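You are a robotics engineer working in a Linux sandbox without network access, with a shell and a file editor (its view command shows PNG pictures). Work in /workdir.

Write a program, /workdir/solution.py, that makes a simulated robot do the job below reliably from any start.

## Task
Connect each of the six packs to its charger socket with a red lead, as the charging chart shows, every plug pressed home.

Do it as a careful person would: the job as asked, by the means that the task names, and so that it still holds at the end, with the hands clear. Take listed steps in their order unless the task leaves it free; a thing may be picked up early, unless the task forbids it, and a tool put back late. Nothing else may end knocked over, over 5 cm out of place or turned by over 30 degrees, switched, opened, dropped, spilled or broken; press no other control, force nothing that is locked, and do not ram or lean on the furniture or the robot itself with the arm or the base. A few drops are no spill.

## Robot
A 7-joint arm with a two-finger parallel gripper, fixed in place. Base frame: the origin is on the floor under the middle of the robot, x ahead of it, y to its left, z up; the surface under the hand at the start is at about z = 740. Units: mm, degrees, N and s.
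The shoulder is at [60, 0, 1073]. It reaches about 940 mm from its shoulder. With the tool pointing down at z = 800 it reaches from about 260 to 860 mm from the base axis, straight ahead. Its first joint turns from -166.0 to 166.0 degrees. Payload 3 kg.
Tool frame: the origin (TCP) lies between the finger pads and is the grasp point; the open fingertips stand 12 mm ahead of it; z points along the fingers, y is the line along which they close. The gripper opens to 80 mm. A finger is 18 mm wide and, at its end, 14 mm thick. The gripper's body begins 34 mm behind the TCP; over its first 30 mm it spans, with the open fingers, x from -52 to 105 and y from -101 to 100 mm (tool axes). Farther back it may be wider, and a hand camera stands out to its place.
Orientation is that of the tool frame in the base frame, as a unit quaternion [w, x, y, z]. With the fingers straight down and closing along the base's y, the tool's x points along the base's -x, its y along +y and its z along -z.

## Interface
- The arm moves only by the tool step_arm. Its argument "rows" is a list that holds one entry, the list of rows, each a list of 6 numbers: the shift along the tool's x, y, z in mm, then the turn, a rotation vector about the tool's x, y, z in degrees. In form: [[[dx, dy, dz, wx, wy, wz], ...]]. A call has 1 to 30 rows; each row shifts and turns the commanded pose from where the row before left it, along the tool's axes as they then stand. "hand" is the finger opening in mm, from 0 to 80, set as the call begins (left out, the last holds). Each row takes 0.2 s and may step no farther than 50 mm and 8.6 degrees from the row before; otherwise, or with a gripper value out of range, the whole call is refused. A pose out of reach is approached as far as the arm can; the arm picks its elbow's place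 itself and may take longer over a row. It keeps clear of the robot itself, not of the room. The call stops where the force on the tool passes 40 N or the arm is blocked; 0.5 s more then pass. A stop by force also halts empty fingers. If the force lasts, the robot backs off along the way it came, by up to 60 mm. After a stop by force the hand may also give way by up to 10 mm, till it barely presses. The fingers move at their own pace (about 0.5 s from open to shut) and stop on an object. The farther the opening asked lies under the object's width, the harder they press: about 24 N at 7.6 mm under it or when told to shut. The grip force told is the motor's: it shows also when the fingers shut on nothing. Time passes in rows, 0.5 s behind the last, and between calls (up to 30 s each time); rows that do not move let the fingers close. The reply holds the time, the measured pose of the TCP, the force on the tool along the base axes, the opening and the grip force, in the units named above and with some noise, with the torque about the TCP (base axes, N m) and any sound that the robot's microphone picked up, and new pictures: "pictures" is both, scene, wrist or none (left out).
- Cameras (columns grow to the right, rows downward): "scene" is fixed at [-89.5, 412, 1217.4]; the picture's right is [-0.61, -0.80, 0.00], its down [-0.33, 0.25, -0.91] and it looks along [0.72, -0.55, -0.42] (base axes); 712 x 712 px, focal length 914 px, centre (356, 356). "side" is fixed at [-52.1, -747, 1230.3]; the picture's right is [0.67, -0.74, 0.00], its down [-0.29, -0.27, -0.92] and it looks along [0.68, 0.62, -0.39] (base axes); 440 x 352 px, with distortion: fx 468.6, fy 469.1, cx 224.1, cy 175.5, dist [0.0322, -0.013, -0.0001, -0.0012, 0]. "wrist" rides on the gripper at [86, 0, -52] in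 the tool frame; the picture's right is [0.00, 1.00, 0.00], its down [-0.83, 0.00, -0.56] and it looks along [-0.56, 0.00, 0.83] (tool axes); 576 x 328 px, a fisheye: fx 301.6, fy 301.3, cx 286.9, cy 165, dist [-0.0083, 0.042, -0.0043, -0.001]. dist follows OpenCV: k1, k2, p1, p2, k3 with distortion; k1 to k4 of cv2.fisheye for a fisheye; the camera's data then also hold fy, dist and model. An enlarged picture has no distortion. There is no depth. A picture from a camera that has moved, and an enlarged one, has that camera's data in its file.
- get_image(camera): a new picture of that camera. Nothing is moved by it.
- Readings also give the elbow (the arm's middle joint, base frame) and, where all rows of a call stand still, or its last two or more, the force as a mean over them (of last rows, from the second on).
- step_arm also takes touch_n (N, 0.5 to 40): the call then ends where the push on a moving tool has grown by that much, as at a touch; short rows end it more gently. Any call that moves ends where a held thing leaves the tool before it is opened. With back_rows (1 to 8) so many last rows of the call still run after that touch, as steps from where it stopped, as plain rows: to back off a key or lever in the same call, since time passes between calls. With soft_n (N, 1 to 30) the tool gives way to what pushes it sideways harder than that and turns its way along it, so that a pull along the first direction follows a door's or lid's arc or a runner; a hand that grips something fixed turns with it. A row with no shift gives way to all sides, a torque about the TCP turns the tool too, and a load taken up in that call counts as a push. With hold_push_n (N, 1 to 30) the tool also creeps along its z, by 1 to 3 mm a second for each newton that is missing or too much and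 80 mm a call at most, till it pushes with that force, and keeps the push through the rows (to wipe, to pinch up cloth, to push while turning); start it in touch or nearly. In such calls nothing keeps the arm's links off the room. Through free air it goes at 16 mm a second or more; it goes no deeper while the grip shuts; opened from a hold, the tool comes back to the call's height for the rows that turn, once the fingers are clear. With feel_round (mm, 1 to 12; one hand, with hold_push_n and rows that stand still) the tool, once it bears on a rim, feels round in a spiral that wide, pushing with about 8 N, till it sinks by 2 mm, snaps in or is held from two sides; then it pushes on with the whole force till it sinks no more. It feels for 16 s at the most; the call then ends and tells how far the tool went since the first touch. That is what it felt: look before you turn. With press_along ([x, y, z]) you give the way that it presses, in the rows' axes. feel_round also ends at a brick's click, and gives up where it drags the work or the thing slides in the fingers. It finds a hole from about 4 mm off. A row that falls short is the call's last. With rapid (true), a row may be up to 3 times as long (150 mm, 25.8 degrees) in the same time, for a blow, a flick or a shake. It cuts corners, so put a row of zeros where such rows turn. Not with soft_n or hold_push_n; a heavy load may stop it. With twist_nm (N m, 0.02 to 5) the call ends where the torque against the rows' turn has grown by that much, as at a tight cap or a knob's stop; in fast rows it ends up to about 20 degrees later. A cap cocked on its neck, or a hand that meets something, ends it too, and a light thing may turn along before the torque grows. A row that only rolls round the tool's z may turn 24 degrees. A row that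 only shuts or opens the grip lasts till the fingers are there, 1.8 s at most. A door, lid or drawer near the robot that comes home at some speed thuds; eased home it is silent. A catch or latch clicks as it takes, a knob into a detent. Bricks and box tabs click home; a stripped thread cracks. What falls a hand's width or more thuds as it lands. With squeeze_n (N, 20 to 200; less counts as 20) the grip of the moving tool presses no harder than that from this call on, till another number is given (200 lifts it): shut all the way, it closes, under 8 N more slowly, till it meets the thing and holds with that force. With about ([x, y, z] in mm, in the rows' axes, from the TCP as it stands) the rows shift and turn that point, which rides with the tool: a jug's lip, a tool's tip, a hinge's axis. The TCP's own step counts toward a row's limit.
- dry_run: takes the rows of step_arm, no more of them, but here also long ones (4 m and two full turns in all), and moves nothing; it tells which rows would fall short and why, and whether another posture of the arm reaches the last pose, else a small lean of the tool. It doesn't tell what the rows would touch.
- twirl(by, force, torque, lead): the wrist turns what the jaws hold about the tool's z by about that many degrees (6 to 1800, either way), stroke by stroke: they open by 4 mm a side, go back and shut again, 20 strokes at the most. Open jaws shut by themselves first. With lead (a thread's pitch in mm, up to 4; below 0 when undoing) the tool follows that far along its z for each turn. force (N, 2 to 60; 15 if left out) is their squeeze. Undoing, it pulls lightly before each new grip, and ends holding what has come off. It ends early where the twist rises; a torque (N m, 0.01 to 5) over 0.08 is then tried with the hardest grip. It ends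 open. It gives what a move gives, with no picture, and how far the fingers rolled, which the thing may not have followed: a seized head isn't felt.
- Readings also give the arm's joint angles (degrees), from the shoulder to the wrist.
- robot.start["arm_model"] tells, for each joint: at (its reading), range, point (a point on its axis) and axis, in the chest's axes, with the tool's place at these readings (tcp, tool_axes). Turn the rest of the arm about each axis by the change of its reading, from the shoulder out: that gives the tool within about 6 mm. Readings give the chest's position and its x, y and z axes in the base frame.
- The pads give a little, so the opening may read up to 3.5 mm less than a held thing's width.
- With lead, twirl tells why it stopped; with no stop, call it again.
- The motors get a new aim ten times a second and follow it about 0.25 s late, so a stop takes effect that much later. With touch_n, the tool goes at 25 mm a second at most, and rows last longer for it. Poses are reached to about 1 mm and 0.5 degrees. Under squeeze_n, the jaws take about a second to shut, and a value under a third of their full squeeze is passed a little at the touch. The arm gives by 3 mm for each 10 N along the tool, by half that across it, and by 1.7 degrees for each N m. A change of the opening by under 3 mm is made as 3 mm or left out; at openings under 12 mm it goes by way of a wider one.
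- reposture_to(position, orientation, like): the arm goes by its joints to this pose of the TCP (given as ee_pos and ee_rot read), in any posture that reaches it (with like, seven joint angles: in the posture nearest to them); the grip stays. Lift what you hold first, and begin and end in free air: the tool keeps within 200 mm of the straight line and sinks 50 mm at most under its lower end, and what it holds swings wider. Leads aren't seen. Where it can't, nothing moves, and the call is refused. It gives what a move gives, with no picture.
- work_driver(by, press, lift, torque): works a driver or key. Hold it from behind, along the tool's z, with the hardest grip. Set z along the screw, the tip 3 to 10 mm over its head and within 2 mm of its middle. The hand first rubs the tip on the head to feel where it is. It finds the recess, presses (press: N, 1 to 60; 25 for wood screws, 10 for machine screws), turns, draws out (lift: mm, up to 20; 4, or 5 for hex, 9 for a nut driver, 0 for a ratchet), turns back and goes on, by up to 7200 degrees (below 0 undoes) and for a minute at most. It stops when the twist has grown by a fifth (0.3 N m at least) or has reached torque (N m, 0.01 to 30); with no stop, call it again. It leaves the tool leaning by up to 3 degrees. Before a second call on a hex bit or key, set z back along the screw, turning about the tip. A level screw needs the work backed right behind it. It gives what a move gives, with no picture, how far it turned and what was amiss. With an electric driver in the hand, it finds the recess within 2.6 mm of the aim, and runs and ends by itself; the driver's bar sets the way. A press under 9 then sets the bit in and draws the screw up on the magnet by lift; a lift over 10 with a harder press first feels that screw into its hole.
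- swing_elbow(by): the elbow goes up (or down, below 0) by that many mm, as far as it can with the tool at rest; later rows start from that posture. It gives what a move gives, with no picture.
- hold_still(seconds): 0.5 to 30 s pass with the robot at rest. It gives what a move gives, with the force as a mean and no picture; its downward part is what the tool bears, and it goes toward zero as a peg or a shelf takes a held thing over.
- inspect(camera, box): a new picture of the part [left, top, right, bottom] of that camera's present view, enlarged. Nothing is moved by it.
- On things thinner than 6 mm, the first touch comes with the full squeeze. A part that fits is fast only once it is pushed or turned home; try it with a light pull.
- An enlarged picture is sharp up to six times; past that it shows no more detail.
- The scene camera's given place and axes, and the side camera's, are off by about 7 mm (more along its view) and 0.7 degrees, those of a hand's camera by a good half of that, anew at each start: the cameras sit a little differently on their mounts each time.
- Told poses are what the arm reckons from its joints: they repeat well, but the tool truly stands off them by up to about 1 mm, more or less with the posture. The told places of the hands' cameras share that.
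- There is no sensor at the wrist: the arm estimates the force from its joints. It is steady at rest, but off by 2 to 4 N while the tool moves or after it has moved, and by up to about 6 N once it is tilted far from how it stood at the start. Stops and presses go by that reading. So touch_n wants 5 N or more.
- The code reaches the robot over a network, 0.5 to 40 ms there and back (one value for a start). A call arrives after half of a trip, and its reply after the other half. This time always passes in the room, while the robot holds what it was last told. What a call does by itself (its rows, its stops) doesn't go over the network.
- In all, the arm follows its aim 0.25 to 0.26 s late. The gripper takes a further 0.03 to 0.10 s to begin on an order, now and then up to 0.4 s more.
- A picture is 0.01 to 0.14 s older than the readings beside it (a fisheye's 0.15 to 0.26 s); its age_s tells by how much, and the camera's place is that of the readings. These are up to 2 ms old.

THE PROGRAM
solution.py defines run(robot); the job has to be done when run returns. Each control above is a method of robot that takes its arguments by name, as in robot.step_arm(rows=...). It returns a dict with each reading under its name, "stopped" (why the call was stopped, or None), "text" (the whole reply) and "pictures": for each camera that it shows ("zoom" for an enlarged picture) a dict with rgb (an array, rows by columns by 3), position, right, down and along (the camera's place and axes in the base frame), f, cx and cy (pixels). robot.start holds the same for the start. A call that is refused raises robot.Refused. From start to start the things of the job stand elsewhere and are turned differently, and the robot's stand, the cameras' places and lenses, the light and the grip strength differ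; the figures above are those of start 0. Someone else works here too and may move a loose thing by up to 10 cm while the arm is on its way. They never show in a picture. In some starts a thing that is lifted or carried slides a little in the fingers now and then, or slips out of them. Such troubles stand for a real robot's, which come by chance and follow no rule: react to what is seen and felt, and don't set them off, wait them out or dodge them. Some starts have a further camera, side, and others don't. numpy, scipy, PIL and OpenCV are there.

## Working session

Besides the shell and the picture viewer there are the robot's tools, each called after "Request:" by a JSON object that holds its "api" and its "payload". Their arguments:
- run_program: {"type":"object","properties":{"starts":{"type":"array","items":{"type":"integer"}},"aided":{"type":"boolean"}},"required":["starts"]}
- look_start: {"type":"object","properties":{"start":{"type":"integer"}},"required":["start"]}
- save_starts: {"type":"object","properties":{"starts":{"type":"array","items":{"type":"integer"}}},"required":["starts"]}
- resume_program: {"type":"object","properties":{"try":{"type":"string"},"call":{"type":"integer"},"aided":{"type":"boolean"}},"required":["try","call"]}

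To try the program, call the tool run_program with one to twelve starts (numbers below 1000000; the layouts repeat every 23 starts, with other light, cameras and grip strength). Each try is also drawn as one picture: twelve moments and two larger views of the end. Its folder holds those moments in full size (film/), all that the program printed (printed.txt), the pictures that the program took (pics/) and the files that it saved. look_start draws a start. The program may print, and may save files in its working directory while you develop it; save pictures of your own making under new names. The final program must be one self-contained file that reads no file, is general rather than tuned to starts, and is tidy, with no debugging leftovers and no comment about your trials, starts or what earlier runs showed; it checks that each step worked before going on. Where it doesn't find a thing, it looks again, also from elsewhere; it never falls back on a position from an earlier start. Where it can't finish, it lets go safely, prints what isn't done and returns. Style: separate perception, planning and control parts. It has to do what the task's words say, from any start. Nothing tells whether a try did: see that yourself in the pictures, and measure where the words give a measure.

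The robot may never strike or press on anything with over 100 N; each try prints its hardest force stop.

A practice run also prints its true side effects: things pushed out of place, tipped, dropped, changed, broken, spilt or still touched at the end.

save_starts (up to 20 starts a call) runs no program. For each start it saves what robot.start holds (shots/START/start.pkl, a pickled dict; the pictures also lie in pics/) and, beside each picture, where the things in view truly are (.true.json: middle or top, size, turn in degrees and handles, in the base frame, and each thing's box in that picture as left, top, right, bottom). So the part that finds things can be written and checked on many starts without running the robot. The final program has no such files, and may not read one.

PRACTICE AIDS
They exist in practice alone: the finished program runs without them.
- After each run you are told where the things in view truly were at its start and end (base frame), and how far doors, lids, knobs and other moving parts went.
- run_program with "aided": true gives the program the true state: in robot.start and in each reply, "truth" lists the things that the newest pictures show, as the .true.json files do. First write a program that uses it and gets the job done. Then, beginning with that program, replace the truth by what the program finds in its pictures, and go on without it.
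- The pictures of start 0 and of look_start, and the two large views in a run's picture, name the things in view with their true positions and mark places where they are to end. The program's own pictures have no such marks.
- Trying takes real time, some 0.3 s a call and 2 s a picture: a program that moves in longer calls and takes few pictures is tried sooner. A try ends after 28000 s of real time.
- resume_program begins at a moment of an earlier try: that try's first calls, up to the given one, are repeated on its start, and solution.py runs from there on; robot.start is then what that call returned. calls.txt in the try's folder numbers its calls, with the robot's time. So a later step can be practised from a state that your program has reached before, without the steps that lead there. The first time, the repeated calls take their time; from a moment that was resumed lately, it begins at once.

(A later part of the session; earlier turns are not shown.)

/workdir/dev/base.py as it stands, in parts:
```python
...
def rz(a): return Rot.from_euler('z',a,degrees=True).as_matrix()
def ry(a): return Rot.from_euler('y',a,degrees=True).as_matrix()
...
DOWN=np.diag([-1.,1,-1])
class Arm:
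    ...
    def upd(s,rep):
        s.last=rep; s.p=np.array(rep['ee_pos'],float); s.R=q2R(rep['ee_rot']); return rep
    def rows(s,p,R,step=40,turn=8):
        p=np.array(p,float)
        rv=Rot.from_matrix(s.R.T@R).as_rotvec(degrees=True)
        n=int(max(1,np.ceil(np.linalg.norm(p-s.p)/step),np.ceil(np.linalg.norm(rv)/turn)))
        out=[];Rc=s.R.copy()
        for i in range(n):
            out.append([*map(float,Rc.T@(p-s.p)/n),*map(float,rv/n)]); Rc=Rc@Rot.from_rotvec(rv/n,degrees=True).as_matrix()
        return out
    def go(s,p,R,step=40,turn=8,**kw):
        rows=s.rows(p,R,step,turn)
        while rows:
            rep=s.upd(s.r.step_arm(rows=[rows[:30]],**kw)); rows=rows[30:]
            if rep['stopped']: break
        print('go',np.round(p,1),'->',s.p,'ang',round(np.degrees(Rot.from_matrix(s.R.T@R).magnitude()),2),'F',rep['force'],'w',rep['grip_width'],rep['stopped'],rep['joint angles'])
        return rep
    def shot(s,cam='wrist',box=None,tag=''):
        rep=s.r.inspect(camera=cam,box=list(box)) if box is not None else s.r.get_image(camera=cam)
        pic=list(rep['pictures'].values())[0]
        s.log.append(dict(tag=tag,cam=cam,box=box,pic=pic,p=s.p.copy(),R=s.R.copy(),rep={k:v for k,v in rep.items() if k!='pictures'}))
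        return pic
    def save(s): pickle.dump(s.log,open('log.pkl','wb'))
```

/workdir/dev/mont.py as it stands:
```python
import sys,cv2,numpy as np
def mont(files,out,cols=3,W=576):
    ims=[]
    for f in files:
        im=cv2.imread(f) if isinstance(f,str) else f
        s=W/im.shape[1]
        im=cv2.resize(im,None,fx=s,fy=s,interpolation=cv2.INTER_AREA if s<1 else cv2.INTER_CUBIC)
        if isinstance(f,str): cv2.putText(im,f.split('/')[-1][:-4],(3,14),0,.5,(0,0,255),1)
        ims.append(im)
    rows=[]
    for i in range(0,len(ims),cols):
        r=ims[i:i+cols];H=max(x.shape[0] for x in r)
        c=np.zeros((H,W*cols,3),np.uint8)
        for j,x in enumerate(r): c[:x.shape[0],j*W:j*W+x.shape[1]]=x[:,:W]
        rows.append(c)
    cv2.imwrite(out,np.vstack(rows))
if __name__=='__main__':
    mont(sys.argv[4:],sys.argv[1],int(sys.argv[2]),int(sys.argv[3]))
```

View /workdir/v/m.png

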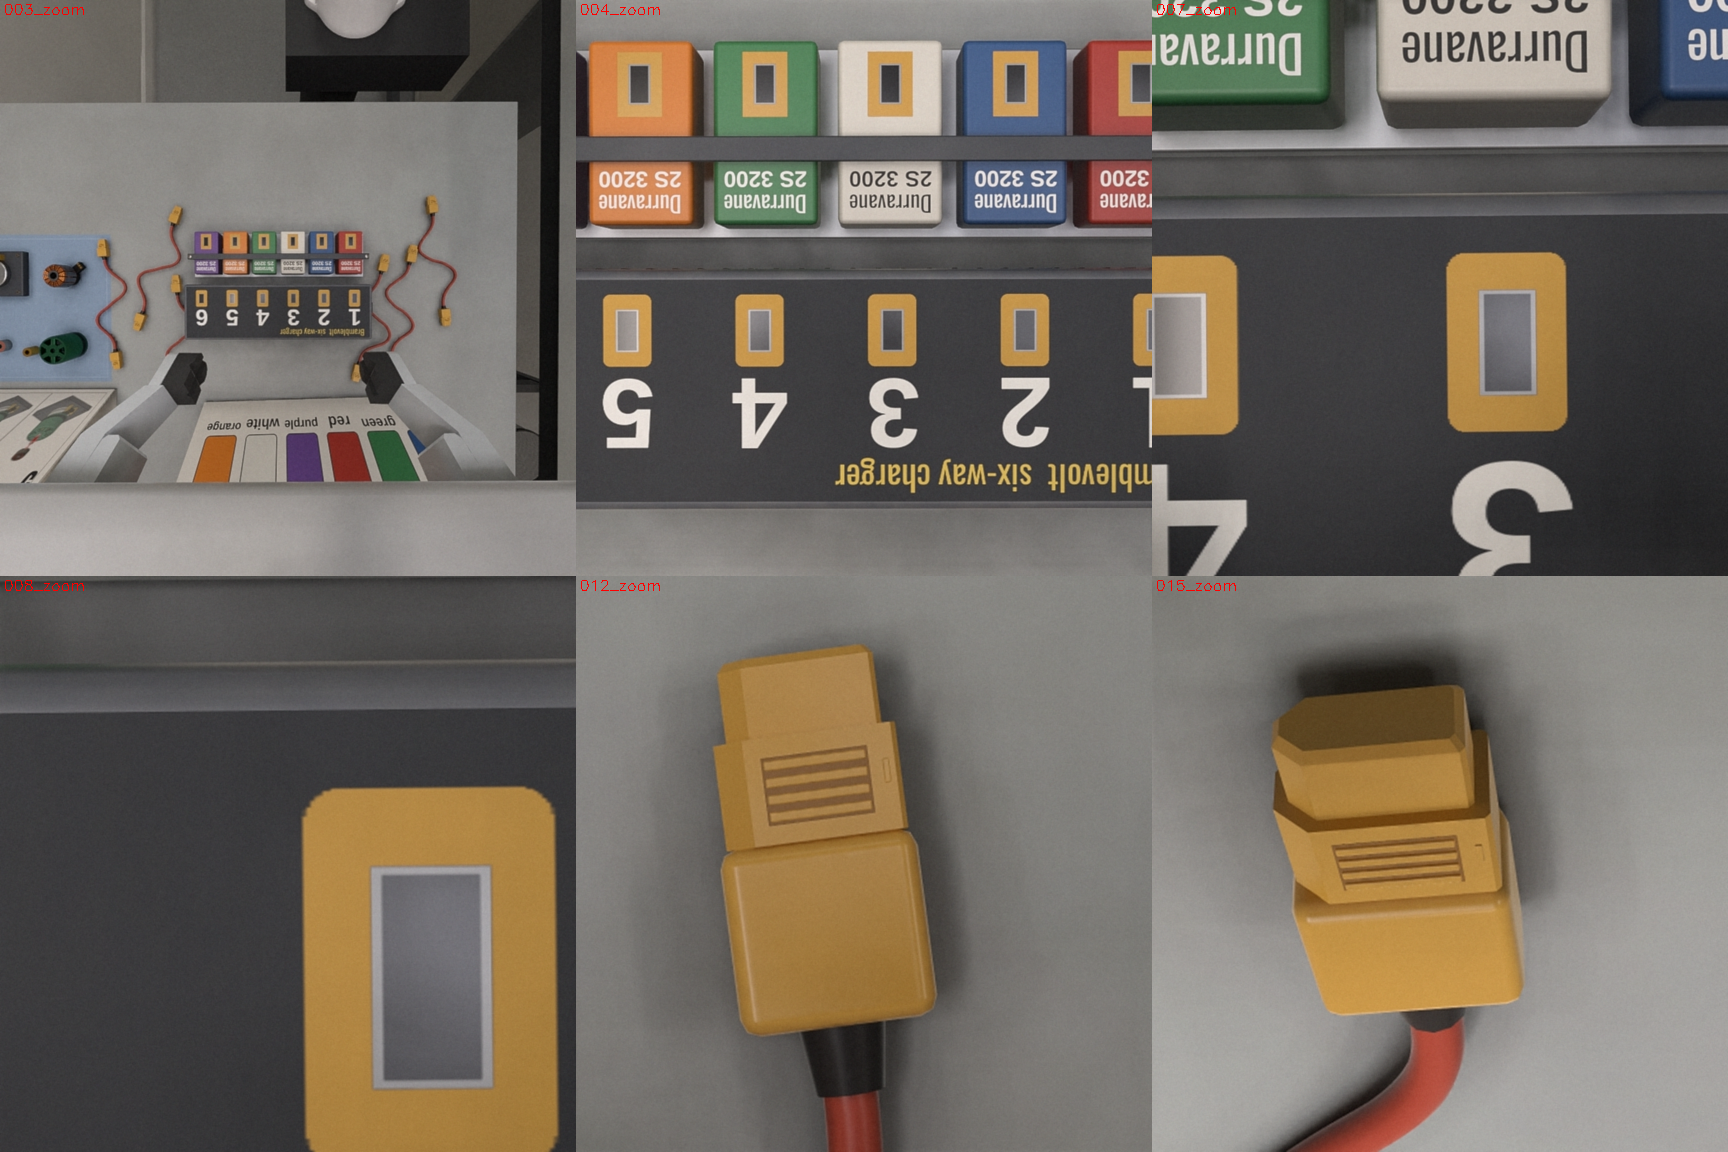

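```bash
cd /workdir; cat dev/base.py > solution.py; cat >> solution.py <<'EOF'
def run(robot):
    a=Arm(robot)
    AL=np.array([-.56,0,.83]);AL/=np.linalg.norm(AL)
    def look(t,d,R): return np.array(t)-d*(R@AL)-R@np.array([86,0,-52.])
    T=[590,-130,780]
    for yaw,tilt,d,off in [(0,34,330,(0,0,0)),(0,0,300,(0,0,0)),(-90,34,330,(0,0,0)),(-90,0,260,(0,0,0)),(-90,0,180,(0,80,0)),(-90,0,180,(0,-80,0)),(90,0,180,(0,-80,0)),(90,0,180,(0,80,0)),(90,34,300,(0,0,0))]:
        R=rz(yaw)@DOWN@ry(tilt)
        if yaw==90 and a.R[1,0]>0.5: a.go(a.p+[0,0,60],DOWN)
        a.go(look(np.add(T,off),d,R),R)
        a.shot(box=[147,25,427,305],tag='cal')
    # gripper side-on to the scene camera
    R=rz(52.8)@DOWN
    a.go([400,40,930],R,hand=20)
    a.shot('scene')
    a.shot('scene',box=[130,80,590,540])
    a.shot('wrist',box=[207,200,367,328])
    a.go([400,40,930],rz(-37.2)@DOWN,hand=20)
    a.shot('scene',box=[130,80,590,540])
    a.save()
EOF
```

```text
(no output)
```

Request:
{"api": "run_program", "payload": {"starts": [0]}}

```text
start 0: the program ran to its end; ended at 25 s after 25 calls; force stops 0; side effects: none; picture: runs/005_start0/film.png
truly, at the start (base frame, mm): charging lead middle [659.0, 33.0, 754.0]; yellow plug middle [756.0, 3.0, 745.0], turned -104.0 degrees; yellow plug middle [556.0, 52.0, 745.0], turned -104.0 degrees; charging lead middle [640.0, 85.0, 743.0]; yellow plug middle [741.0, 65.0, 745.0], turned -101.0 degrees; yellow plug middle [539.0, 105.0, 745.0], turned -101.0 degrees; charging lead middle [550.0, 155.0, 743.0]; yellow plug middle [652.0, 168.0, 745.0], turned -83.0 degrees; yellow plug middle [447.0, 143.0, 745.0], turned -83.0 degrees; charging lead middle [697.0, -328.0, 744.0]; yellow plug middle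 [799.0, -318.0, 745.0], turned -85.0 degrees; yellow plug middle [594.0, -335.0, 745.0], turned -85.0 degrees; charging lead middle [562.0, -371.0, 743.0]; yellow plug middle [660.0, -405.0, 745.0], turned -109.0 degrees; yellow plug middle [465.0, -336.0, 745.0], turned -109.0 degrees; charging lead middle [629.0, -461.0, 743.0]
truly, at the end (base frame, mm): charging lead middle [659.0, 33.0, 754.0]; yellow plug middle [756.0, 3.0, 745.0], turned -104.0 degrees; yellow plug middle [556.0, 52.0, 745.0], turned -104.0 degrees; charging lead middle [640.0, 85.0, 743.0]; yellow plug middle [741.0, 65.0, 745.0], turned -101.0 degrees; yellow plug middle [539.0, 105.0, 745.0], turned -101.0 degrees; charging lead middle [550.0, 155.0, 743.0]; yellow plug middle [652.0, 168.0, 745.0], turned -83.0 degrees; yellow plug middle [447.0, 143.0, 745.0], turned -83.0 degrees; charging lead middle [697.0, -328.0, 744.0]; yellow plug middle [799.0, -318.0, 745.0], turned -85.0 degrees; yellow plug middle [594.0, -335.0, 745.0], turned -85.0 degrees; charging lead middle [562.0, -371.0, 743.0]; yellow plug middle [660.0, -405.0, 745.0], turned -109.0 degrees; yellow plug middle [465.0, -336.0, 745.0], turned -109.0 degrees; charging lead middle [629.0, -461.0, 743.0]
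go [ 632.2 -130.  1018.8] -> [ 632.2 -130.5 1019.1] ang 0.27 F [0.9, -0.8, -0.2] w 80.0 None [-3.2, 32.5, -9.9, 78.4, -2.1, 102.7, -13.2]
go [ 508.2 -130.   976.7] -> [ 508.8 -129.4  976.1] ang 0.43 F [0.8, -0.7, -0.8] w 80.0 None [-4.2, -6.3, -11.8, 141.2, -2.2, 44.8, -14.3]
go [ 590.  -172.2 1018.8] -> [ 589.6 -172.9 1018.9] ang 0.26 F [0.4, 0.1, 0.6] w 80.0 None [-11.3, 14.4, -17.7, 108.8, 34.4, 78.8, 47.5]
go [590.  -70.6 943.5] -> [590.4 -70.  943. ] ang 0.2 F [0.3, -1.6, 0.7] w 80.0 None [6.2, 8.1, -13.8, 129.3, 3.0, 42.8, 80.5]
go [590.  -35.3 877.2] -> [589.7 -36.3 877.3] ang 0.2 F [-0.1, -0.8, 1.0] w 80.0 None [7.8, 15.1, -11.5, 131.4, 5.6, 33.8, 82.2]
go [ 590.  -195.3  877.2] -> [ 590.2 -195.2  878. ] ang 0.23 F [-0.2, 0.6, 0.0] w 80.0 None [-4.6, 20.0, -15.5, 123.9, 8.6, 37.2, 63.6]
go [ 590.2 -195.2  938. ] -> [ 590.7 -194.1  937.5] ang 0.54 F [-0.5, -0.2, -0.2] w 80.0 None [-15.6, 12.7, -4.6, 123.3, 1.3, 43.7, -21.3]
go [ 590.  -224.7  877.2] -> [ 589.8 -225.4  878. ] ang 0.41 F [-0.8, -0.6, 0.1] w 80.0 None [-29.1, 20.9, 6.1, 121.6, -3.9, 38.0, -110.3]
go [590.  -64.7 877.2] -> [590.2 -64.5 877.8] ang 0.23 F [0.6, -1.9, -0.9] w 80.0 None [-18.0, 15.4, 10.9, 130.8, -5.2, 34.0, -93.1]
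go [590.  -87.8 988.8] -> [589.5 -88.8 989. ] ang 0.48 F [0.6, -0.6, 0.4] w 80.0 None [-6.0, 5.4, 5.3, 126.8, -42.5, 56.1, -63.5]
go [400  40 930] -> [400.3  39.2 928.7] ang 0.59 F [-0.6, -0.2, -0.6] w 19.8 None [2.7, -21.5, 4.6, 165.4, 1.9, 35.8, -47.4]
go [400  40 930] -> [400.2  40.4 929.4] ang 0.39 F [0.5, -0.9, 0.6] w 19.8 None [-11.1, -22.5, 20.5, 164.9, 13.0, 37.3, 34.7]
```

```bash
cd /workdir; ls runs/005_start0/pics/*zoom*.png | wc -l; F=($(ls runs/005_start0/pics/*zoom*.png)); python3 dev/mont.py v/m.png 3 576 ${F[@]:9:3} ${F[1]} ${F[4]} ${F[6]}
```

```text
12
```

View /workdir/v/m.png

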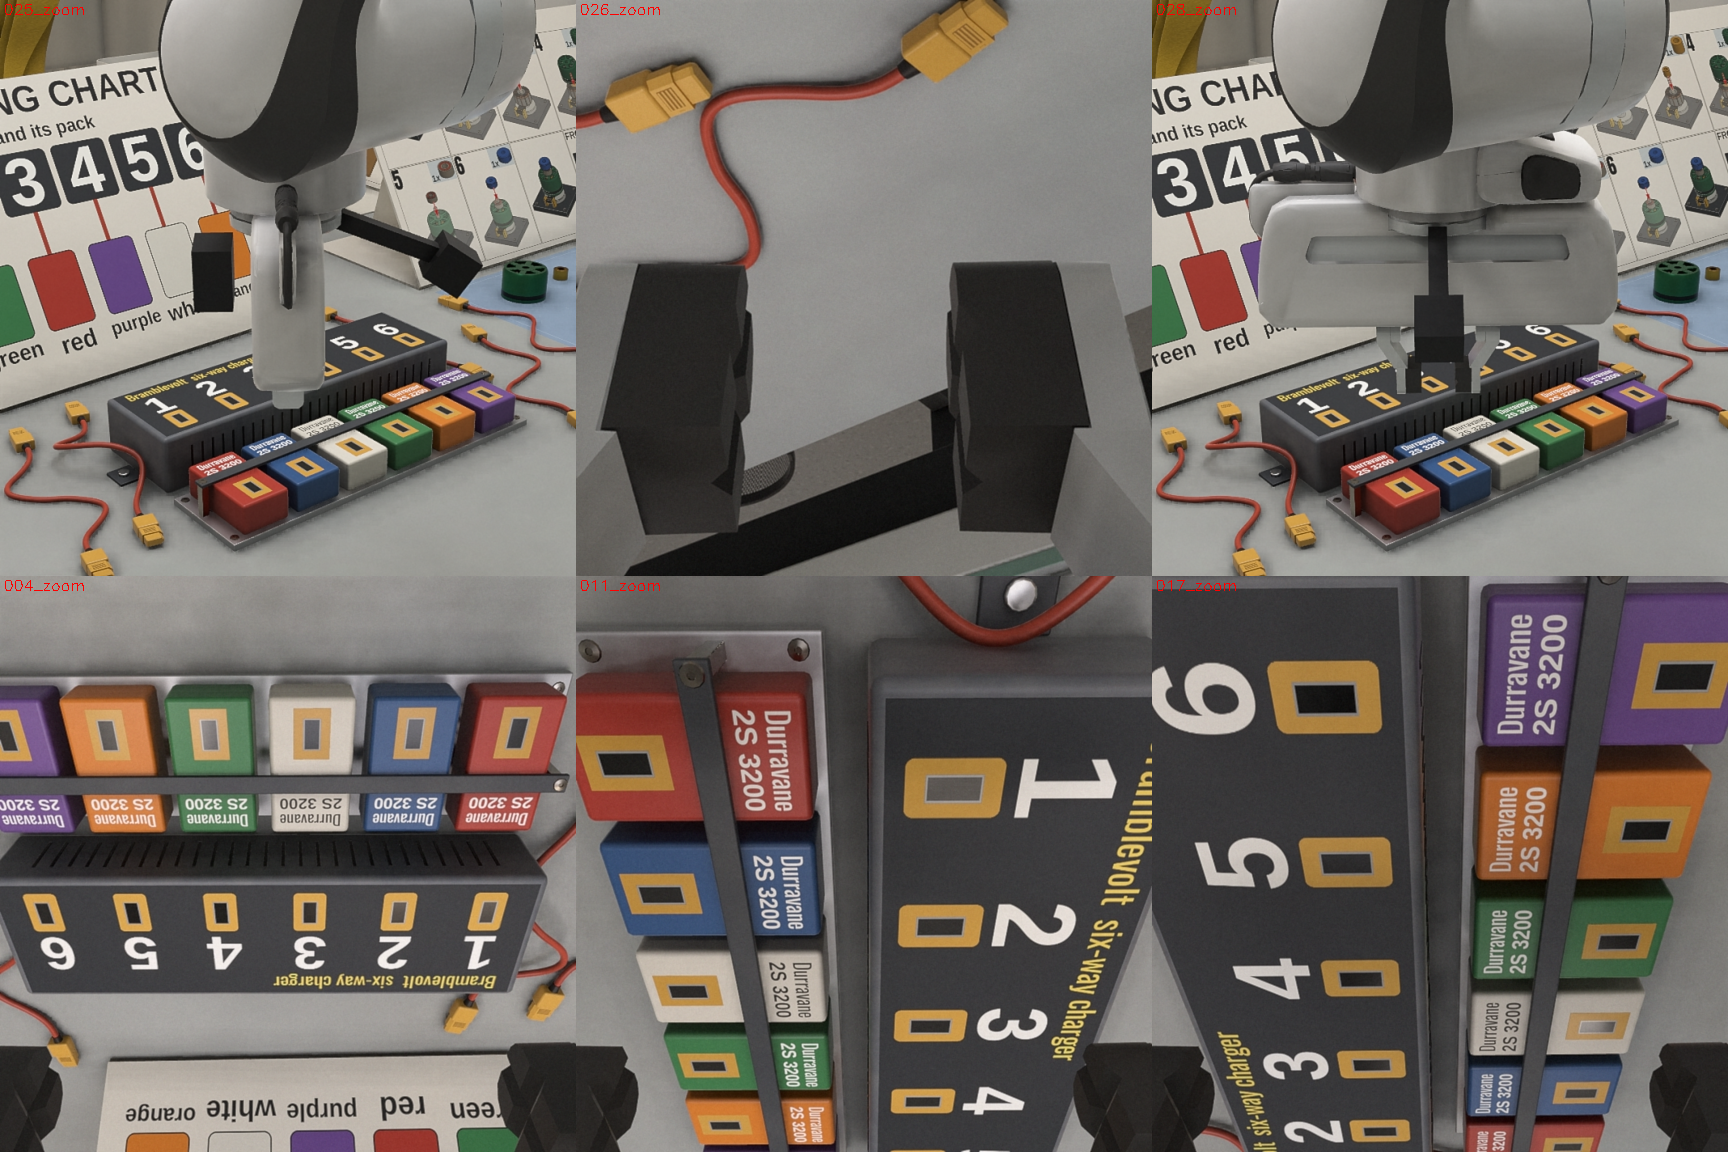

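```bash
cd /workdir; cat > dev/ba0.py <<'EOF'
import sys; sys.path.insert(0,'dev')
from base import *
from scipy.optimize import least_squares
L=[l for l in pickle.load(open('runs/005_start0/log.pkl','rb')) if l['tag']=='cal']
def cam(l,d=np.zeros(6)):
    p=l['pic'];C=np.array([p['right'],p['down'],p['along']]).T
    u,_,vt=np.linalg.svd(C);C=u@vt
    R=l['R'];return p['position']+R@d[:3],R@Rot.from_rotvec(d[3:],degrees=True).as_matrix()@R.T@C,p['f'],np.array([p['cx'],p['cy']])
def proj(c,X):
    q=(X-c[0])@c[1];return q[...,:2]/q[...,2:]*c[2]+c[3]
def back(c,uv,z):
    r=np.concatenate([(np.array(uv)-c[3])/c[2],np.ones(np.shape(uv)[:-1]+(1,))],-1)@c[1].T
    return c[0]+r*((z-c[0][2])/r[...,2:])
obs=[]
for k,l in enumerate(L):
    im=l['pic']['rgb'].astype(np.float32)
    y=(im[...,0]-im[...,2])/(im[...,0]+20)
    m=((y>0.28)&(im[...,1]>im[...,2]*1.25)).astype(np.uint8)
    cs,h=cv2.findContours(m,cv2.RETR_CCOMP,cv2.CHAIN_APPROX_NONE)
    c=cam(l)
    for cc,hh in zip(cs,h[0]):
        if hh[3]<0: continue
        P=back(c,cc[:,0].astype(float),780)[:,:2].astype(np.float32)
        r=cv2.minAreaRect(P)
        if 7<min(r[1])<12 and 14<max(r[1])<20:
            uv=proj(c,np.array([*r[0],780.]))
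            row=int(r[0][0]>590); col=int(round((r[0][1]+250)/50))
            obs.append((k,row,col,uv,r))
            #print(k,row,col,np.round(r[0],1),np.round(r[1],1))
ids=sorted({(o[1],o[2]) for o in obs});print(ids,len(obs))
def res(x):
    X=x[6:].reshape(-1,3);cs=[cam(l,x[:6]) for l in L]
    return np.concatenate([(proj(cs[o[0]],X[ids.index((o[1],o[2]))])-o[3])/cs[o[0]][2]*np.linalg.norm(cs[o[0]][0]-X[ids.index((o[1],o[2]))]) for o in obs])
x0=np.concatenate([np.zeros(6)]+[[540+100*r,-250+50*c,780] for r,c in ids])
s=least_squares(res,x0,loss='soft_l1',f_scale=.3)
np.set_printoptions(precision=2,suppress=True)
print(s.x[:6]);print(s.x[6:].reshape(-1,3));r=s.fun.reshape(-1,2)
for k in range(len(L)):
    q=r[[o[0]==k for o in obs]];print(k,len(q),q.mean(0),q.std(0))
X=s.x[6:].reshape(-1,3)
print(np.linalg.norm(np.diff(X,axis=0),axis=1))
np.save('v/ba0.npy',s.x)
# orthophoto
for name,k,z in [('c',0,X[6:,2].mean()),('p',0,X[:6,2].mean())]:
    c=cam(L[k],s.x[:6]);gx,gy=np.meshgrid(np.arange(30,-290,-.25),np.arange(720,490,-.25))
    uv=proj(c,np.stack([gy,gx,gx*0+z],-1)).astype(np.float32)
    o=cv2.remap(L[k]['pic']['rgb'],uv[...,0],uv[...,1],cv2.INTER_CUBIC)
    cv2.imwrite(f'v/o{name}.png',o[...,::-1])
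EOF
python3 dev/ba0.py
```

```text
[(0, 0), (0, 1), (0, 2), (0, 3), (0, 4), (0, 5), (1, -1), (1, 0), (1, 1), (1, 2), (1, 3), (1, 4), (1, 5)] 93
[-3.62  1.73  4.75 -0.05 -0.15  0.24]
[[ 519.2  -267.9   775.09]
 [ 519.94 -217.85  776.2 ]
 [ 519.41 -167.9   775.29]
 [ 519.44 -118.07  775.12]
 [ 519.39  -68.21  775.13]
 [ 519.38  -18.49  775.59]
 [ 616.25 -267.73  793.41]
 [ 616.52 -219.45  791.17]
 [ 620.59 -226.25  757.71]
 [ 616.56 -167.95  792.59]
 [ 616.46 -117.82  792.54]
 [ 616.32  -68.01  792.86]
 [ 616.16  -18.6   793.85]]
0 12 [ 0.05 -0.12] [0.47 0.37]
1 11 [-0.28 -1.  ] [0.43 0.54]
2 13 [-2.63 -4.54] [10.49 13.5 ]
3 13 [-2.68  1.98] [10.52  5.45]
4 10 [-5.32  7.06] [12.63 14.86]
5 7 [-5.61 -0.78] [14.28  1.75]
6 10 [1.03 2.35] [ 1.85 17.52]
7 5 [-0.22  0.05] [0.23 0.17]
8 12 [-0.45  0.31] [0.28 0.34]
[ 50.06  49.97  49.83  49.86  49.72 268.    48.34  34.39  68.06  50.13
  49.82  49.42]
```

```bash
cd /workdir; cat > dev/ba1.py <<'EOF'
exec(open('dev/ba0.py').read().split('obs=[]')[0])
np.set_printoptions(precision=2,suppress=True)
X=np.array([[519.4+97*r,-268+50*c,775+18*r] for r in (0,1) for c in range(6)])
d=np.array([-3.62,1.73,4.75,-0.05,-0.15,0.24])
def meas(l,c,P):
    g=np.arange(-14,14.01,.1);gx,gy=np.meshgrid(g,g,indexing='ij')
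    uv=proj(c,np.stack([gx+P[0],gy+P[1],gx*0+P[2]],-1)).astype(np.float32)
    if uv.min()<0 or uv.max()>575: return
    o=cv2.remap(l['pic']['rgb'],uv[...,0],uv[...,1],cv2.INTER_CUBIC).astype(float)
    y=(o[...,0]+o[...,1])/2-o[...,2]
    y=o[...,2]*1.0
    y=o[...,0]-o[...,2]
    def edges(pr,h):
        out=[]
        for s in (-1,1):
            r=s*g; sel=(r>h-2.5)&(r<h+2.5); dp=np.gradient(pr)*s
            i=np.argmax(np.where(sel,dp,-1e9)); w=np.clip(dp[i-8:i+9],0,None)**2
            out.append((w*g[i-8:i+9]).sum()/w.sum())
        return out
    ex=edges(y[:,abs(g)<2.5].mean(1),8.3);ey=edges(y[abs(g)<5].mean(0),4.5)
    return proj(c,P+[np.mean(ex),np.mean(ey),0]),ex[1]-ex[0],ey[1]-ey[0]
for it in range(3):
    obs=[]
    for k,l in enumerate(L):
        c=cam(l,d)
        for j,P in enumerate(X):
            try: m=meas(l,c,P)
            except Exception: m=None
            if m and abs(m[1]-16.5)<1 and abs(m[2]-8.9)<1: obs.append((k,j,*m))
    def res(x):
        X=x[6:].reshape(-1,3);cs=[cam(l,x[:6]) for l in L]
        return np.concatenate([(proj(cs[o[0]],X[o[1]])-o[2])/cs[o[0]][2]*np.linalg.norm(cs[o[0]][0]-X[o[1]]) for o in obs])
    s=least_squares(res,np.r_[d,X.ravel()],loss='soft_l1',f_scale=.3);d=s.x[:6];X=s.x[6:].reshape(-1,3)
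print(d);print(X);r=s.fun.reshape(-1,2)
print(np.median([o[3:] for o in obs],axis=0))
for k in range(len(L)):
    q=r[[o[0]==k for o in obs]];print(k,len(q),q.mean(0),q.std(0))
print(np.linalg.norm(np.diff(X,axis=0),axis=1))
np.save('v/ba1.npy',s.x)
ims=[]
for name,k,z in [('c',0,X[6:,2].mean()),('p',0,X[:6,2].mean())]:
    c=cam(L[k],s.x[:6]);gx,gy=np.meshgrid(np.arange(40,-320,-.25),np.arange(700,590,-.25) if name=='c' else np.arange(590,480,-.25))
    uv=proj(c,np.stack([gy,gx,gx*0+z],-1)).astype(np.float32)
    ims.append(cv2.remap(L[k]['pic']['rgb'],uv[...,0],uv[...,1],cv2.INTER_CUBIC))
o=np.vstack(ims)[...,::-1].copy()
for x in range(480,701,10): cv2.putText(o,str(x),(0,(700-x)*4+4),0,.4,(0,0,255),1);cv2.line(o,(30,(700-x)*4),(60,(700-x)*4),(0,0,255))
for y in range(-320,41,20): cv2.putText(o,str(y),((40-y)*4-12,12),0,.4,(0,0,255),1);cv2.line(o,((40-y)*4,15),((40-y)*4,40),(0,0,255))
cv2.imwrite('v/m.png',o)
EOF
python3 dev/ba1.py
```

```text
[-3.5   1.91  3.62 -0.   -0.06  0.23]
[[ 518.5  -269.03  774.33]
 [ 519.22 -218.1   775.7 ]
 [ 519.23 -168.15  775.66]
 [ 519.24 -118.15  775.63]
 [ 519.17  -68.15  775.7 ]
 [ 519.35  -18.73  776.9 ]
 [ 616.51 -267.98  793.47]
 [ 616.47 -218.02  793.4 ]
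 [ 616.41 -168.03  793.81]
 [ 616.36 -118.05  793.65]
 [ 616.37  -68.06  793.58]
 [ 616.17  -18.56  794.73]]
[16.05  8.76]
0 12 [-0.08 -0.29] [0.18 0.2 ]
1 11 [-0.22 -0.77] [0.19 0.21]
2 12 [0.17 0.03] [0.21 0.19]
3 10 [0.39 0.76] [0.11 0.15]
4 8 [-0.18 -0.43] [0.14 0.28]
5 5 [ 0.18 -0.08] [0.09 0.17]
6 9 [0.34 0.3 ] [0.15 0.14]
7 5 [-0.24  0.19] [0.24 0.23]
8 11 [-0.37  0.29] [0.16 0.22]
[ 50.96  49.95  50.    50.    49.44 268.03  49.95  50.    49.98  49.99
  49.51]
```

View /workdir/v/m.png

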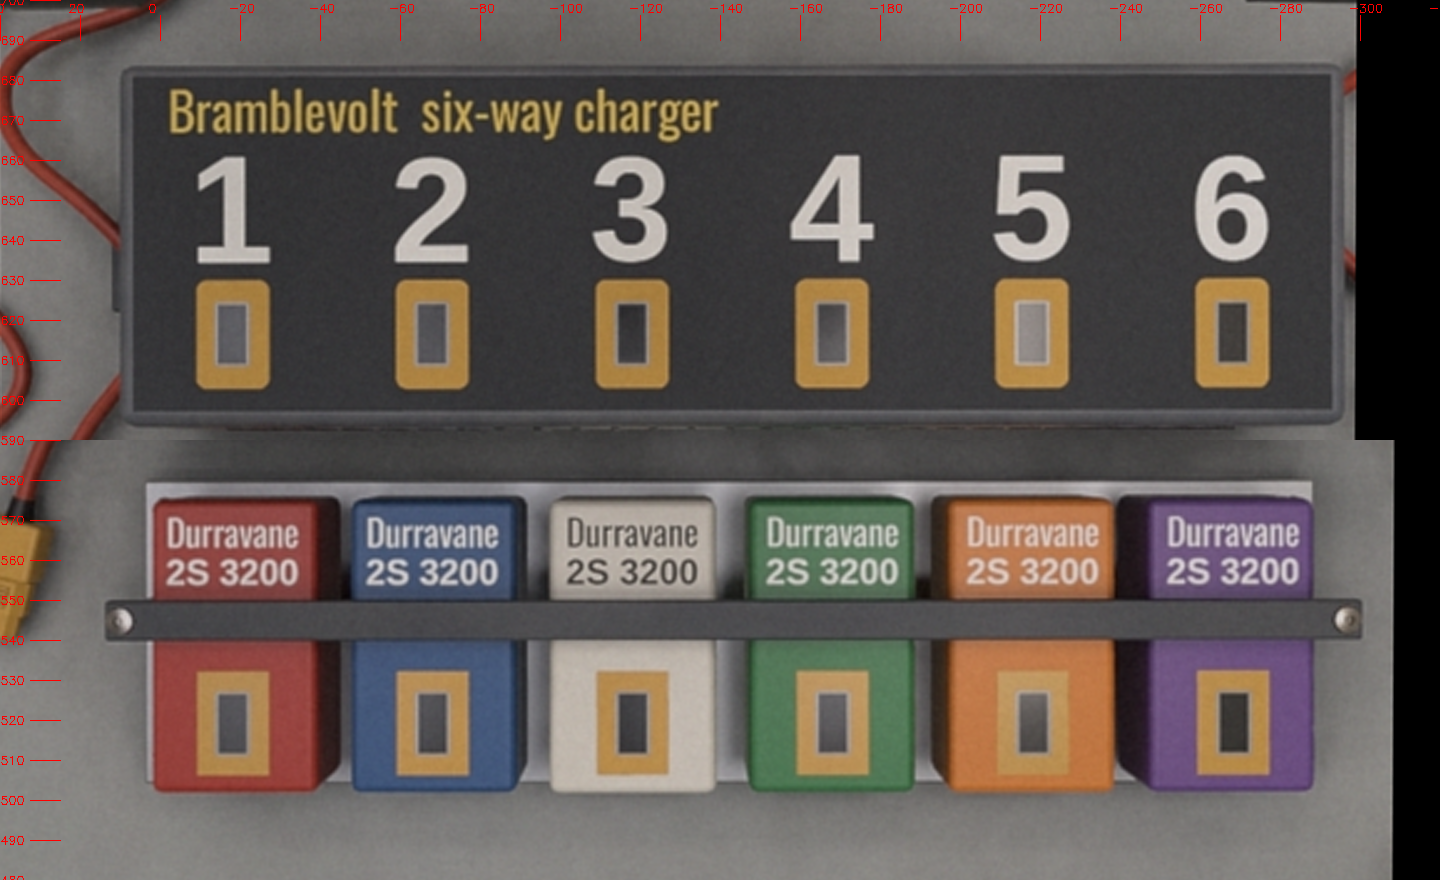

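```bash
cd /workdir; cat >> dev/base.py <<'EOF'
AL=np.array([-.56,0,.83]);AL/=np.linalg.norm(AL)
def toolR(heading,theta):
    """tool x toward heading (deg), z tilted by theta toward heading"""
    return rz(heading+180)@DOWN@ry(theta)
def view(a,cam,P,half,tag=''):
    p=a.r.start['pictures'][cam] if 'pictures' in a.r.start and cam in a.r.start['pictures'] else SC[cam]
    q=np.array([np.dot(np.array(P)-p['position'],p[k]) for k in ('right','down','along')])
    u,v=q[0]/q[2]*p['f']+p['cx'],q[1]/q[2]*p['f']+p['cy'];h=half/q[2]*p['f']
    return a.shot(cam,box=[int(u-h),int(v-h),int(u+h),int(v+h)],tag=tag)
SC={'scene':dict(position=np.array([-89.5,412,1217.4]),right=np.array([-0.6051,-0.7962,0]),down=np.array([-0.3305,0.2512,-0.9097]),along=np.array([0.7243,-0.5505,-0.4152]),f=914,cx=356,cy=356),
 'side':dict(position=np.array([-52.1,-747,1230.3]),right=np.array([0.6748,-0.738,0]),down=np.array([-0.2909,-0.2659,-0.9191]),along=np.array([0.6783,0.6202,-0.3941]),f=468.6,cx=224.1,cy=175.5)}
def plugs(a,near=None):
    t=a.log[-1]['rep'].get('truth',[])
    for x in t:
        if 'plug' in x['name'] and (near is None or np.linalg.norm(np.array(x['centre'])-near)<60): print('   ',x['centre'],x['yaw'],x['tilt'])
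HAND=[232,205,342,315]
EOF
cat dev/base.py > solution.py; cat >> solution.py <<'EOF'
def run(robot):
    a=Arm(robot)
    c=np.array([652,168,745.]);h=7;th=30
    ax=rz(h)@[1,0,0]
    R=toolR(h,th)
    C=c-5.5*ax; C[2]=746.9
    Ct=np.array([-3,0,8.4])
    p=C-R@Ct
    a.go([520,150,950],toolR(95,0),hand=34)
    a.go(p+[0,0,60],R)
    a.shot(box=[188,120,388,320])
    a.go(p+[0,0,6],R)
    a.go(p+[0,0,-3],R,step=2,touch_n=5)
    print(a.last['text'],p)
    a.go(a.p+[0,0,1],R)
    view(a,'scene',c,60)
    r=a.upd(robot.step_arm(rows=[[[0]*6]*3],hand=0));print(r['text'])
    a.shot(box=HAND);plugs(a,c)
    a.go(a.p+[0,0,80],R)
    a.shot(box=HAND);plugs(a,a.p)
    a.shot('scene')
    a.go([520,150,1020],R)
    a.shot('scene');a.shot('side')
    a.go([380,-18,1020],toolR(0,0))
    a.shot('scene')
    a.go([330,-18,960],toolR(0,0))
    a.go([440,-18,800],toolR(0,0),step=25)
    a.shot('scene');a.shot(box=HAND);plugs(a,a.p)
    a.save()
EOF
```

```text
(no output)
```

Request:
{"api": "run_program", "payload": {"starts": [0], "aided": true}}

```text
start 0: the program ran to its end; ended at 16 s after 21 calls; force stops 0; side effects: ch lead2 a is still touched; picture: runs/006_start0/film.png
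truly, at the start (base frame, mm): charging lead middle [659.0, 33.0, 754.0]; yellow plug middle [756.0, 3.0, 745.0], turned -104.0 degrees; yellow plug middle [556.0, 52.0, 745.0], turned -104.0 degrees; charging lead middle [640.0, 85.0, 743.0]; yellow plug middle [741.0, 65.0, 745.0], turned -101.0 degrees; yellow plug middle [539.0, 105.0, 745.0], turned -101.0 degrees; charging lead middle [550.0, 155.0, 743.0]; yellow plug middle [652.0, 168.0, 745.0], turned -83.0 degrees; yellow plug middle [447.0, 143.0, 745.0], turned -83.0 degrees; charging lead middle [697.0, -328.0, 744.0]; yellow plug middle [799.0, -318.0, 745.0], turned -85.0 degrees; yellow plug middle [594.0, -335.0, 745.0], turned -85.0 degrees; charging lead middle [562.0, -371.0, 743.0]; yellow plug middle [660.0, -405.0, 745.0], turned -109.0 degrees; yellow plug middle [465.0, -336.0, 745.0], turned -109.0 degrees; charging lead middle [629.0, -461.0, 743.0]
truly, at the end (base frame, mm): charging lead middle [659.0, 33.0, 754.0]; yellow plug middle [756.0, 3.0, 745.0], turned -104.0 degrees; yellow plug middle [556.0, 52.0, 745.0], turned -104.0 degrees; charging lead middle [640.0, 85.0, 743.0]; yellow plug middle [741.0, 65.0, 745.0], turned -101.0 degrees; yellow plug middle [539.0, 105.0, 745.0], turned -101.0 degrees; charging lead middle [518.0, 137.0, 807.0]; yellow plug middle [615.0, 143.0, 836.0], turned -83.0 degrees; yellow plug middle [432.0, 140.0, 753.0], turned -94.0 degrees; charging lead middle [697.0, -328.0, 744.0]; yellow plug middle [799.0, -318.0, 745.0], turned -85.0 degrees; yellow plug middle [594.0, -335.0, 745.0], turned -85.0 degrees; charging lead middle [562.0, -371.0, 743.0]; yellow plug middle [660.0, -405.0, 745.0], turned -109.0 degrees; yellow plug middle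 [465.0, -336.0, 745.0], turned -109.0 degrees; charging lead middle [629.0, -461.0, 743.0]
8, 138.8, 0.3, 41.8, 103.1]
go [645.  167.1 815.7] -> [645.2 167.4 815.6] ang 0.24 F [0.7, -0.5, 0.8] w 33.6 None [31.6, 36.0, -4.4, 115.4, 93.6, -7.9, 105.8]
go [645.  167.1 761.7] -> [645.  167.8 761.9] ang 0.19 F [-0.2, -0.4, 0.1] w 33.6 None [42.6, 45.7, -17.5, 108.1, 117.2, -0.3, 88.8]
go [645.  167.1 752.7] -> [644.6 167.6 754.5] ang 0.23 F [-0.4, -0.6, 0.5] w 33.6 stopped in row 5: the force on the tool changed by as much as was asked; the commanded pose now lies on the row's line, as far along as the tool got [43.3, 46.9, -18.3, 107.4, 118.9, 0.1, 88.3]
time_s: 8.8
ee_pos: [644.6, 167.6, 754.5]
ee_rot: [-0.016, 0.964, 0.057, 0.258]
force: [-0.4, -0.6, 0.5]
moment: [-0.12, -0.13, 0.26]
grip_width: 33.6
gripper_force: 0.1
joint angles: [43.3, 46.9, -18.3, 107.4, 118.9, 0.1, 88.3]
elbow: [285.1, 176.1, 1230.9]
joints allow a turn about the tool's z of: [80.0, -340.0]
chest position: [-0.2, 0.0, 1072.8]
chest axes: [[1.0, 0.0, 0.0], [0.0, 1.0, 0.0], [0.0, 0.0, 1.0]]
stopped in row 5: the force on the tool changed by as much as was asked; the commanded pose now lies on the row's line, as far along as the tool got [644.95101287 167.13449321 755.67461339]
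go [644.6 167.6 755.5] -> [644.8 166.9 756.3] ang 0.39 F [0.1, -1.3, -0.1] w 33.6 None [44.2, 47.0, -19.3, 107.6, 120.0, 0.7, 87.2]
time_s: 10.9
ee_pos: [644.8, 167.3, 755.1]
ee_rot: [-0.015, 0.963, 0.06, 0.261]
force: [0.2, -1.0, 0.0]
mean force: [0.26, -0.96, 0.03]
moment: [-0.03, -0.15, 0.27]
grip_width: 16.0
gripper_force: 24.0
joint angles: [44.3, 47.1, -19.4, 107.5, 120.2, 0.8, 87.2]
elbow: [283.2, 179.0, 1231.0]
joints allow a turn about the tool's z of: [80.0, -340.0]
chest position: [-0.2, 0.0, 1072.8]
chest axes: [[1.0, 0.0, 0.0], [0.0, 1.0, 0.0], [0.0, 0.0, 1.0]]
    [652.0, 168.0, 745.0] -83.0 90
go [644.8 167.3 835.1] -> [644.4 166.9 835.4] ang 0.21 F [-0.5, 1.1, -0.4] w 16.0 None [51.6, 35.8, -26.1, 119.6, 88.6, 1.9, 118.3]
    [652.0, 168.0, 826.0] -83.0 90
go [ 520  150 1020] -> [637.8 165.9 846.6] ang 0.23 F [-0.1, 0.6, 0.2] w 16.0 None [56.0, 34.5, -30.5, 121.7, 89.0, 3.5, 119.1]
go [ 380  -18 1020] -> [633.1 162.7 848.4] ang 30.51 F [0.0, 1.4, 0.7] w 16.0 None [57.7, 34.0, -32.4, 122.8, 89.3, 4.7, 119.0]
go [330 -18 960] -> [626.  157.9 851.6] ang 30.51 F [1.1, 0.0, -0.3] w 16.0 None [60.8, 33.6, -35.7, 124.3, 91.9, 5.9, 117.1]
go [440 -18 800] -> [608.2 141.7 846.3] ang 28.21 F [0.3, 0.1, 0.1] w 16.0 None [64.9, 33.4, -40.5, 127.9, 91.8, 9.0, 117.9]
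    [615.0, 143.0, 836.0] -83.0 87
```

```bash
cd /workdir; ls runs/006_start0/pics/*.png; P=runs/006_start0/pics; python3 dev/mont.py v/m.png 3 576 $(ls $P/*zoom*.png | head -4) $(ls $P/*scene*.png | sed -n '2p;5p')
```

```text
runs/006_start0/pics/000_scene.png
runs/006_start0/pics/000_side.png
runs/006_start0/pics/000_wrist.png
runs/006_start0/pics/004_zoom.png
runs/006_start0/pics/008_zoom.png
runs/006_start0/pics/010_zoom.png
runs/006_start0/pics/013_zoom.png
runs/006_start0/pics/014_scene.png
runs/006_start0/pics/016_scene.png
runs/006_start0/pics/017_side.png
runs/006_start0/pics/019_scene.png
runs/006_start0/pics/022_scene.png
runs/006_start0/pics/023_zoom.png
```

View /workdir/v/m.png

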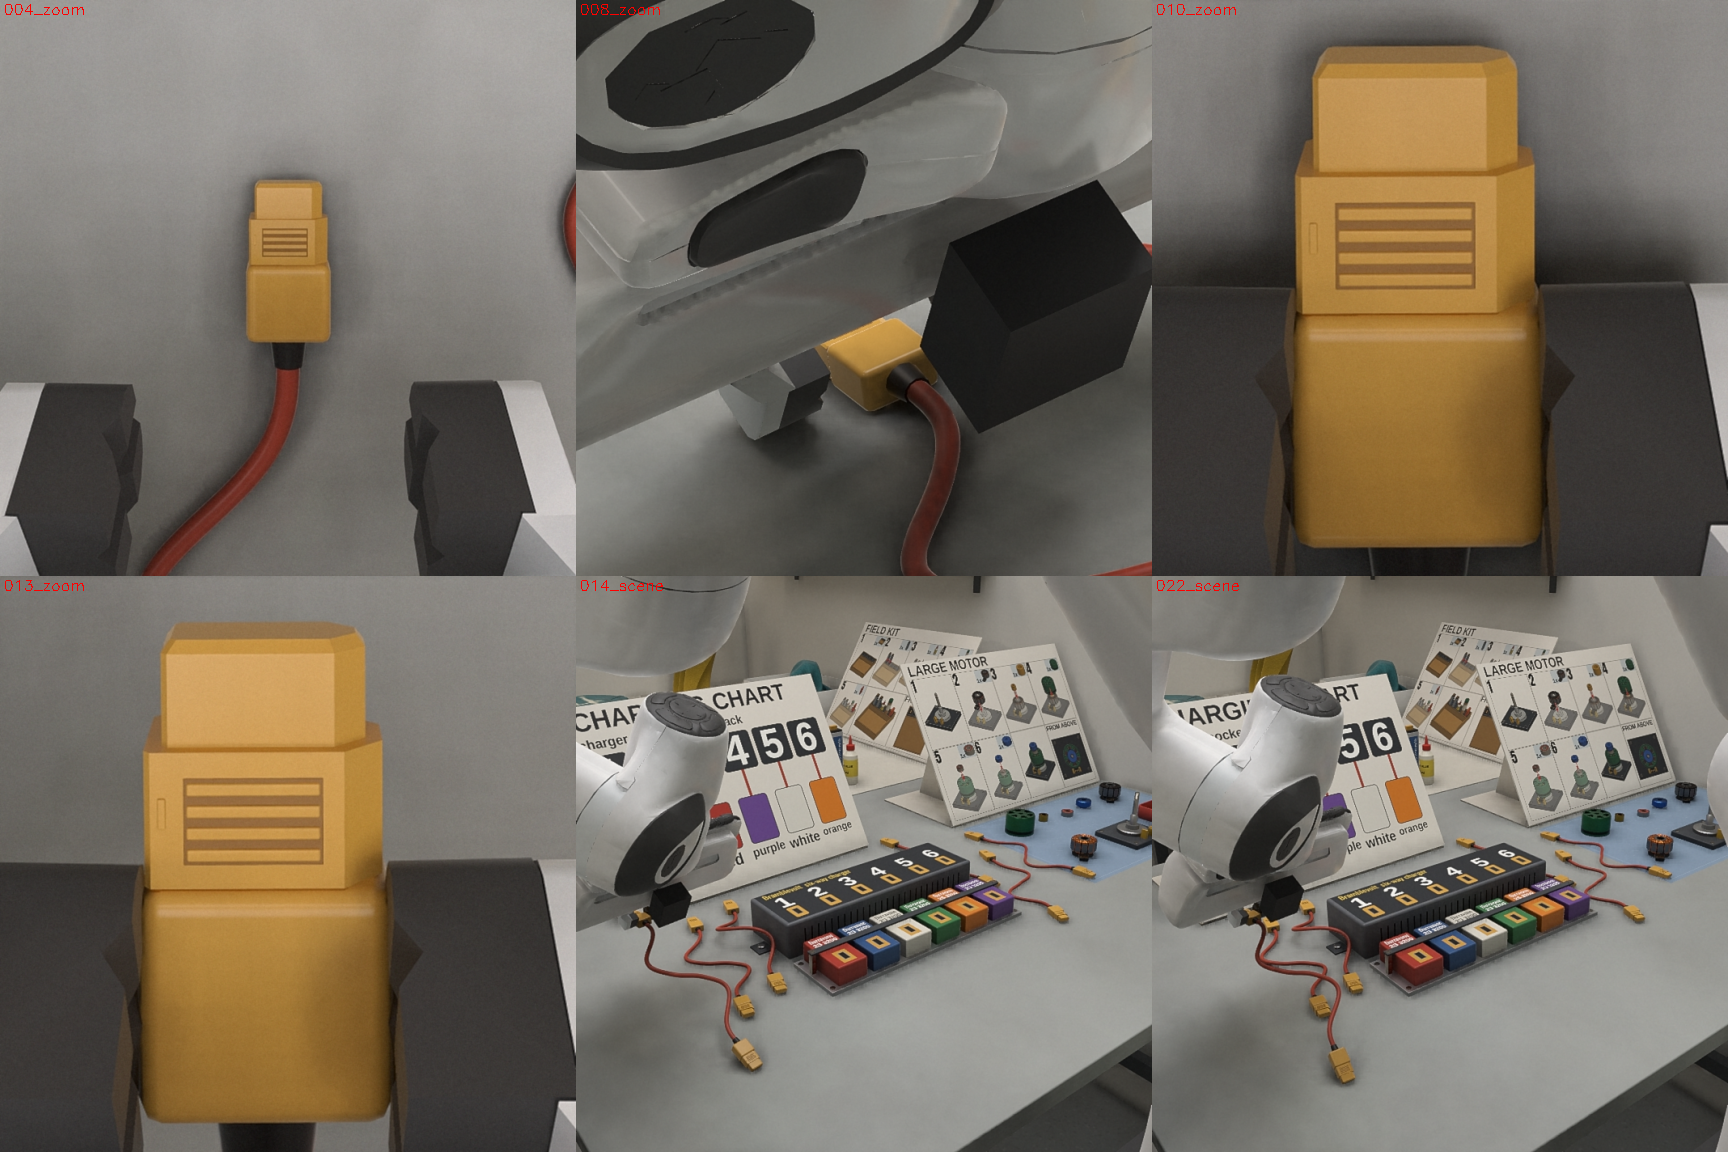

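```bash
cd /workdir; cat >> dev/base.py <<'EOF'
def hth(a):
    y=a.R[:,1]; h=np.degrees(np.arctan2(y[1],y[0]))+90
    want=180+a.last['joint angles'][0]+a.last['joint angles'][2]-a.last['joint angles'][6]
    h+=360*round((want-h)/360)
    d=rz(h)@[1,0,0]
    return h,np.degrees(np.arctan2(a.R[:,2]@d,-a.R[2,2]))
def path(a,way,step=40,turn=8,still=0,**kw):
    h0,t0=hth(a);cur=np.r_[a.p,h0,t0];pc,Rc=a.p.copy(),a.R.copy();rows=[]
    for w in way:
        w=np.r_[w[0],w[1],w[2]].astype(float)
        n=int(max(1,np.ceil(np.linalg.norm(w[:3]-cur[:3])/step),np.ceil(np.linalg.norm(w[3:]-cur[3:])/turn)))
        for i in range(1,n+1):
            x=cur+(w-cur)*i/n;R=toolR(x[3],x[4])
            rows.append([*map(float,Rc.T@(x[:3]-pc)),*map(float,Rot.from_matrix(Rc.T@R).as_rotvec(degrees=True))]);pc,Rc=x[:3],R
        cur=w
    rows+=[[0.]*6]*still
    while rows:
        rep=a.upd(a.r.step_arm(rows=[rows[:30]],**kw)); rows=rows[30:]
        if rep['stopped']: break
    print('path',np.round(cur,1),'->',a.p,np.round(hth(a),1),'F',rep['force'],'w',rep['grip_width'],rep['stopped'],rep['joint angles'],rep.get('sound',''))
    return rep
EOF
cat dev/base.py > solution.py; cat >> solution.py <<'EOF'
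def run(robot):
    a=Arm(robot)
    c=np.array([447,143,745.]);h=187;th=30
    ax=rz(h)@[1,0,0]
    R=toolR(h,th)
    C=c-5.5*ax; C[2]=746.9
    Ct=np.array([-3,0,8.4])
    p=C-R@Ct
    path(a,[(p+[0,0,60],h,th),(p+[0,0,6],h,th)],hand=34)
    path(a,[(p+[0,0,-3],h,th)],step=2,touch_n=5)
    print(p)
    r=a.upd(robot.step_arm(rows=[[[0]*6]*3],hand=0));print(r['text'])
    a.shot(box=HAND);plugs(a,c)
    path(a,[(a.p+[0,0,80],h,th),([420,100,1000],h,0)])
    a.shot('scene');a.shot('side')
    path(a,[([400,-18,1000],360,0)])
    a.shot('scene');a.shot('side')
    path(a,[([360,-18,950],360,0),([450,-18,800],360,0)],step=25)
    a.shot('scene');a.shot(box=HAND);plugs(a,a.p)
    # pivot
    R=toolR(360,0)
    N=np.array([502,-18,763.]);L=24.5
    def at(phi,push=0): return N+[-L*np.cos(np.radians(phi))-3*np.sin(np.radians(phi))+push,0,L*np.sin(np.radians(phi))]-R@Ct
    path(a,[(at(30,-6),360,0)])
    view(a,'scene',N+[-10,0,15],45)
    path(a,[(at(30,3),360,0)],step=2,touch_n=5)
    print(at(30))
    for phi in (45,60,75,90):
        path(a,[(at(phi,1),360,0)],step=2,still=2)
        view(a,'scene',N+[-10,0,15],45);plugs(a,a.p)
    path(a,[(a.p+[-15,0,0],360,0)],still=2)
    a.shot(box=HAND);plugs(a,a.p);a.shot('scene')
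    a.save()
EOF
```

```text
(no output)
```

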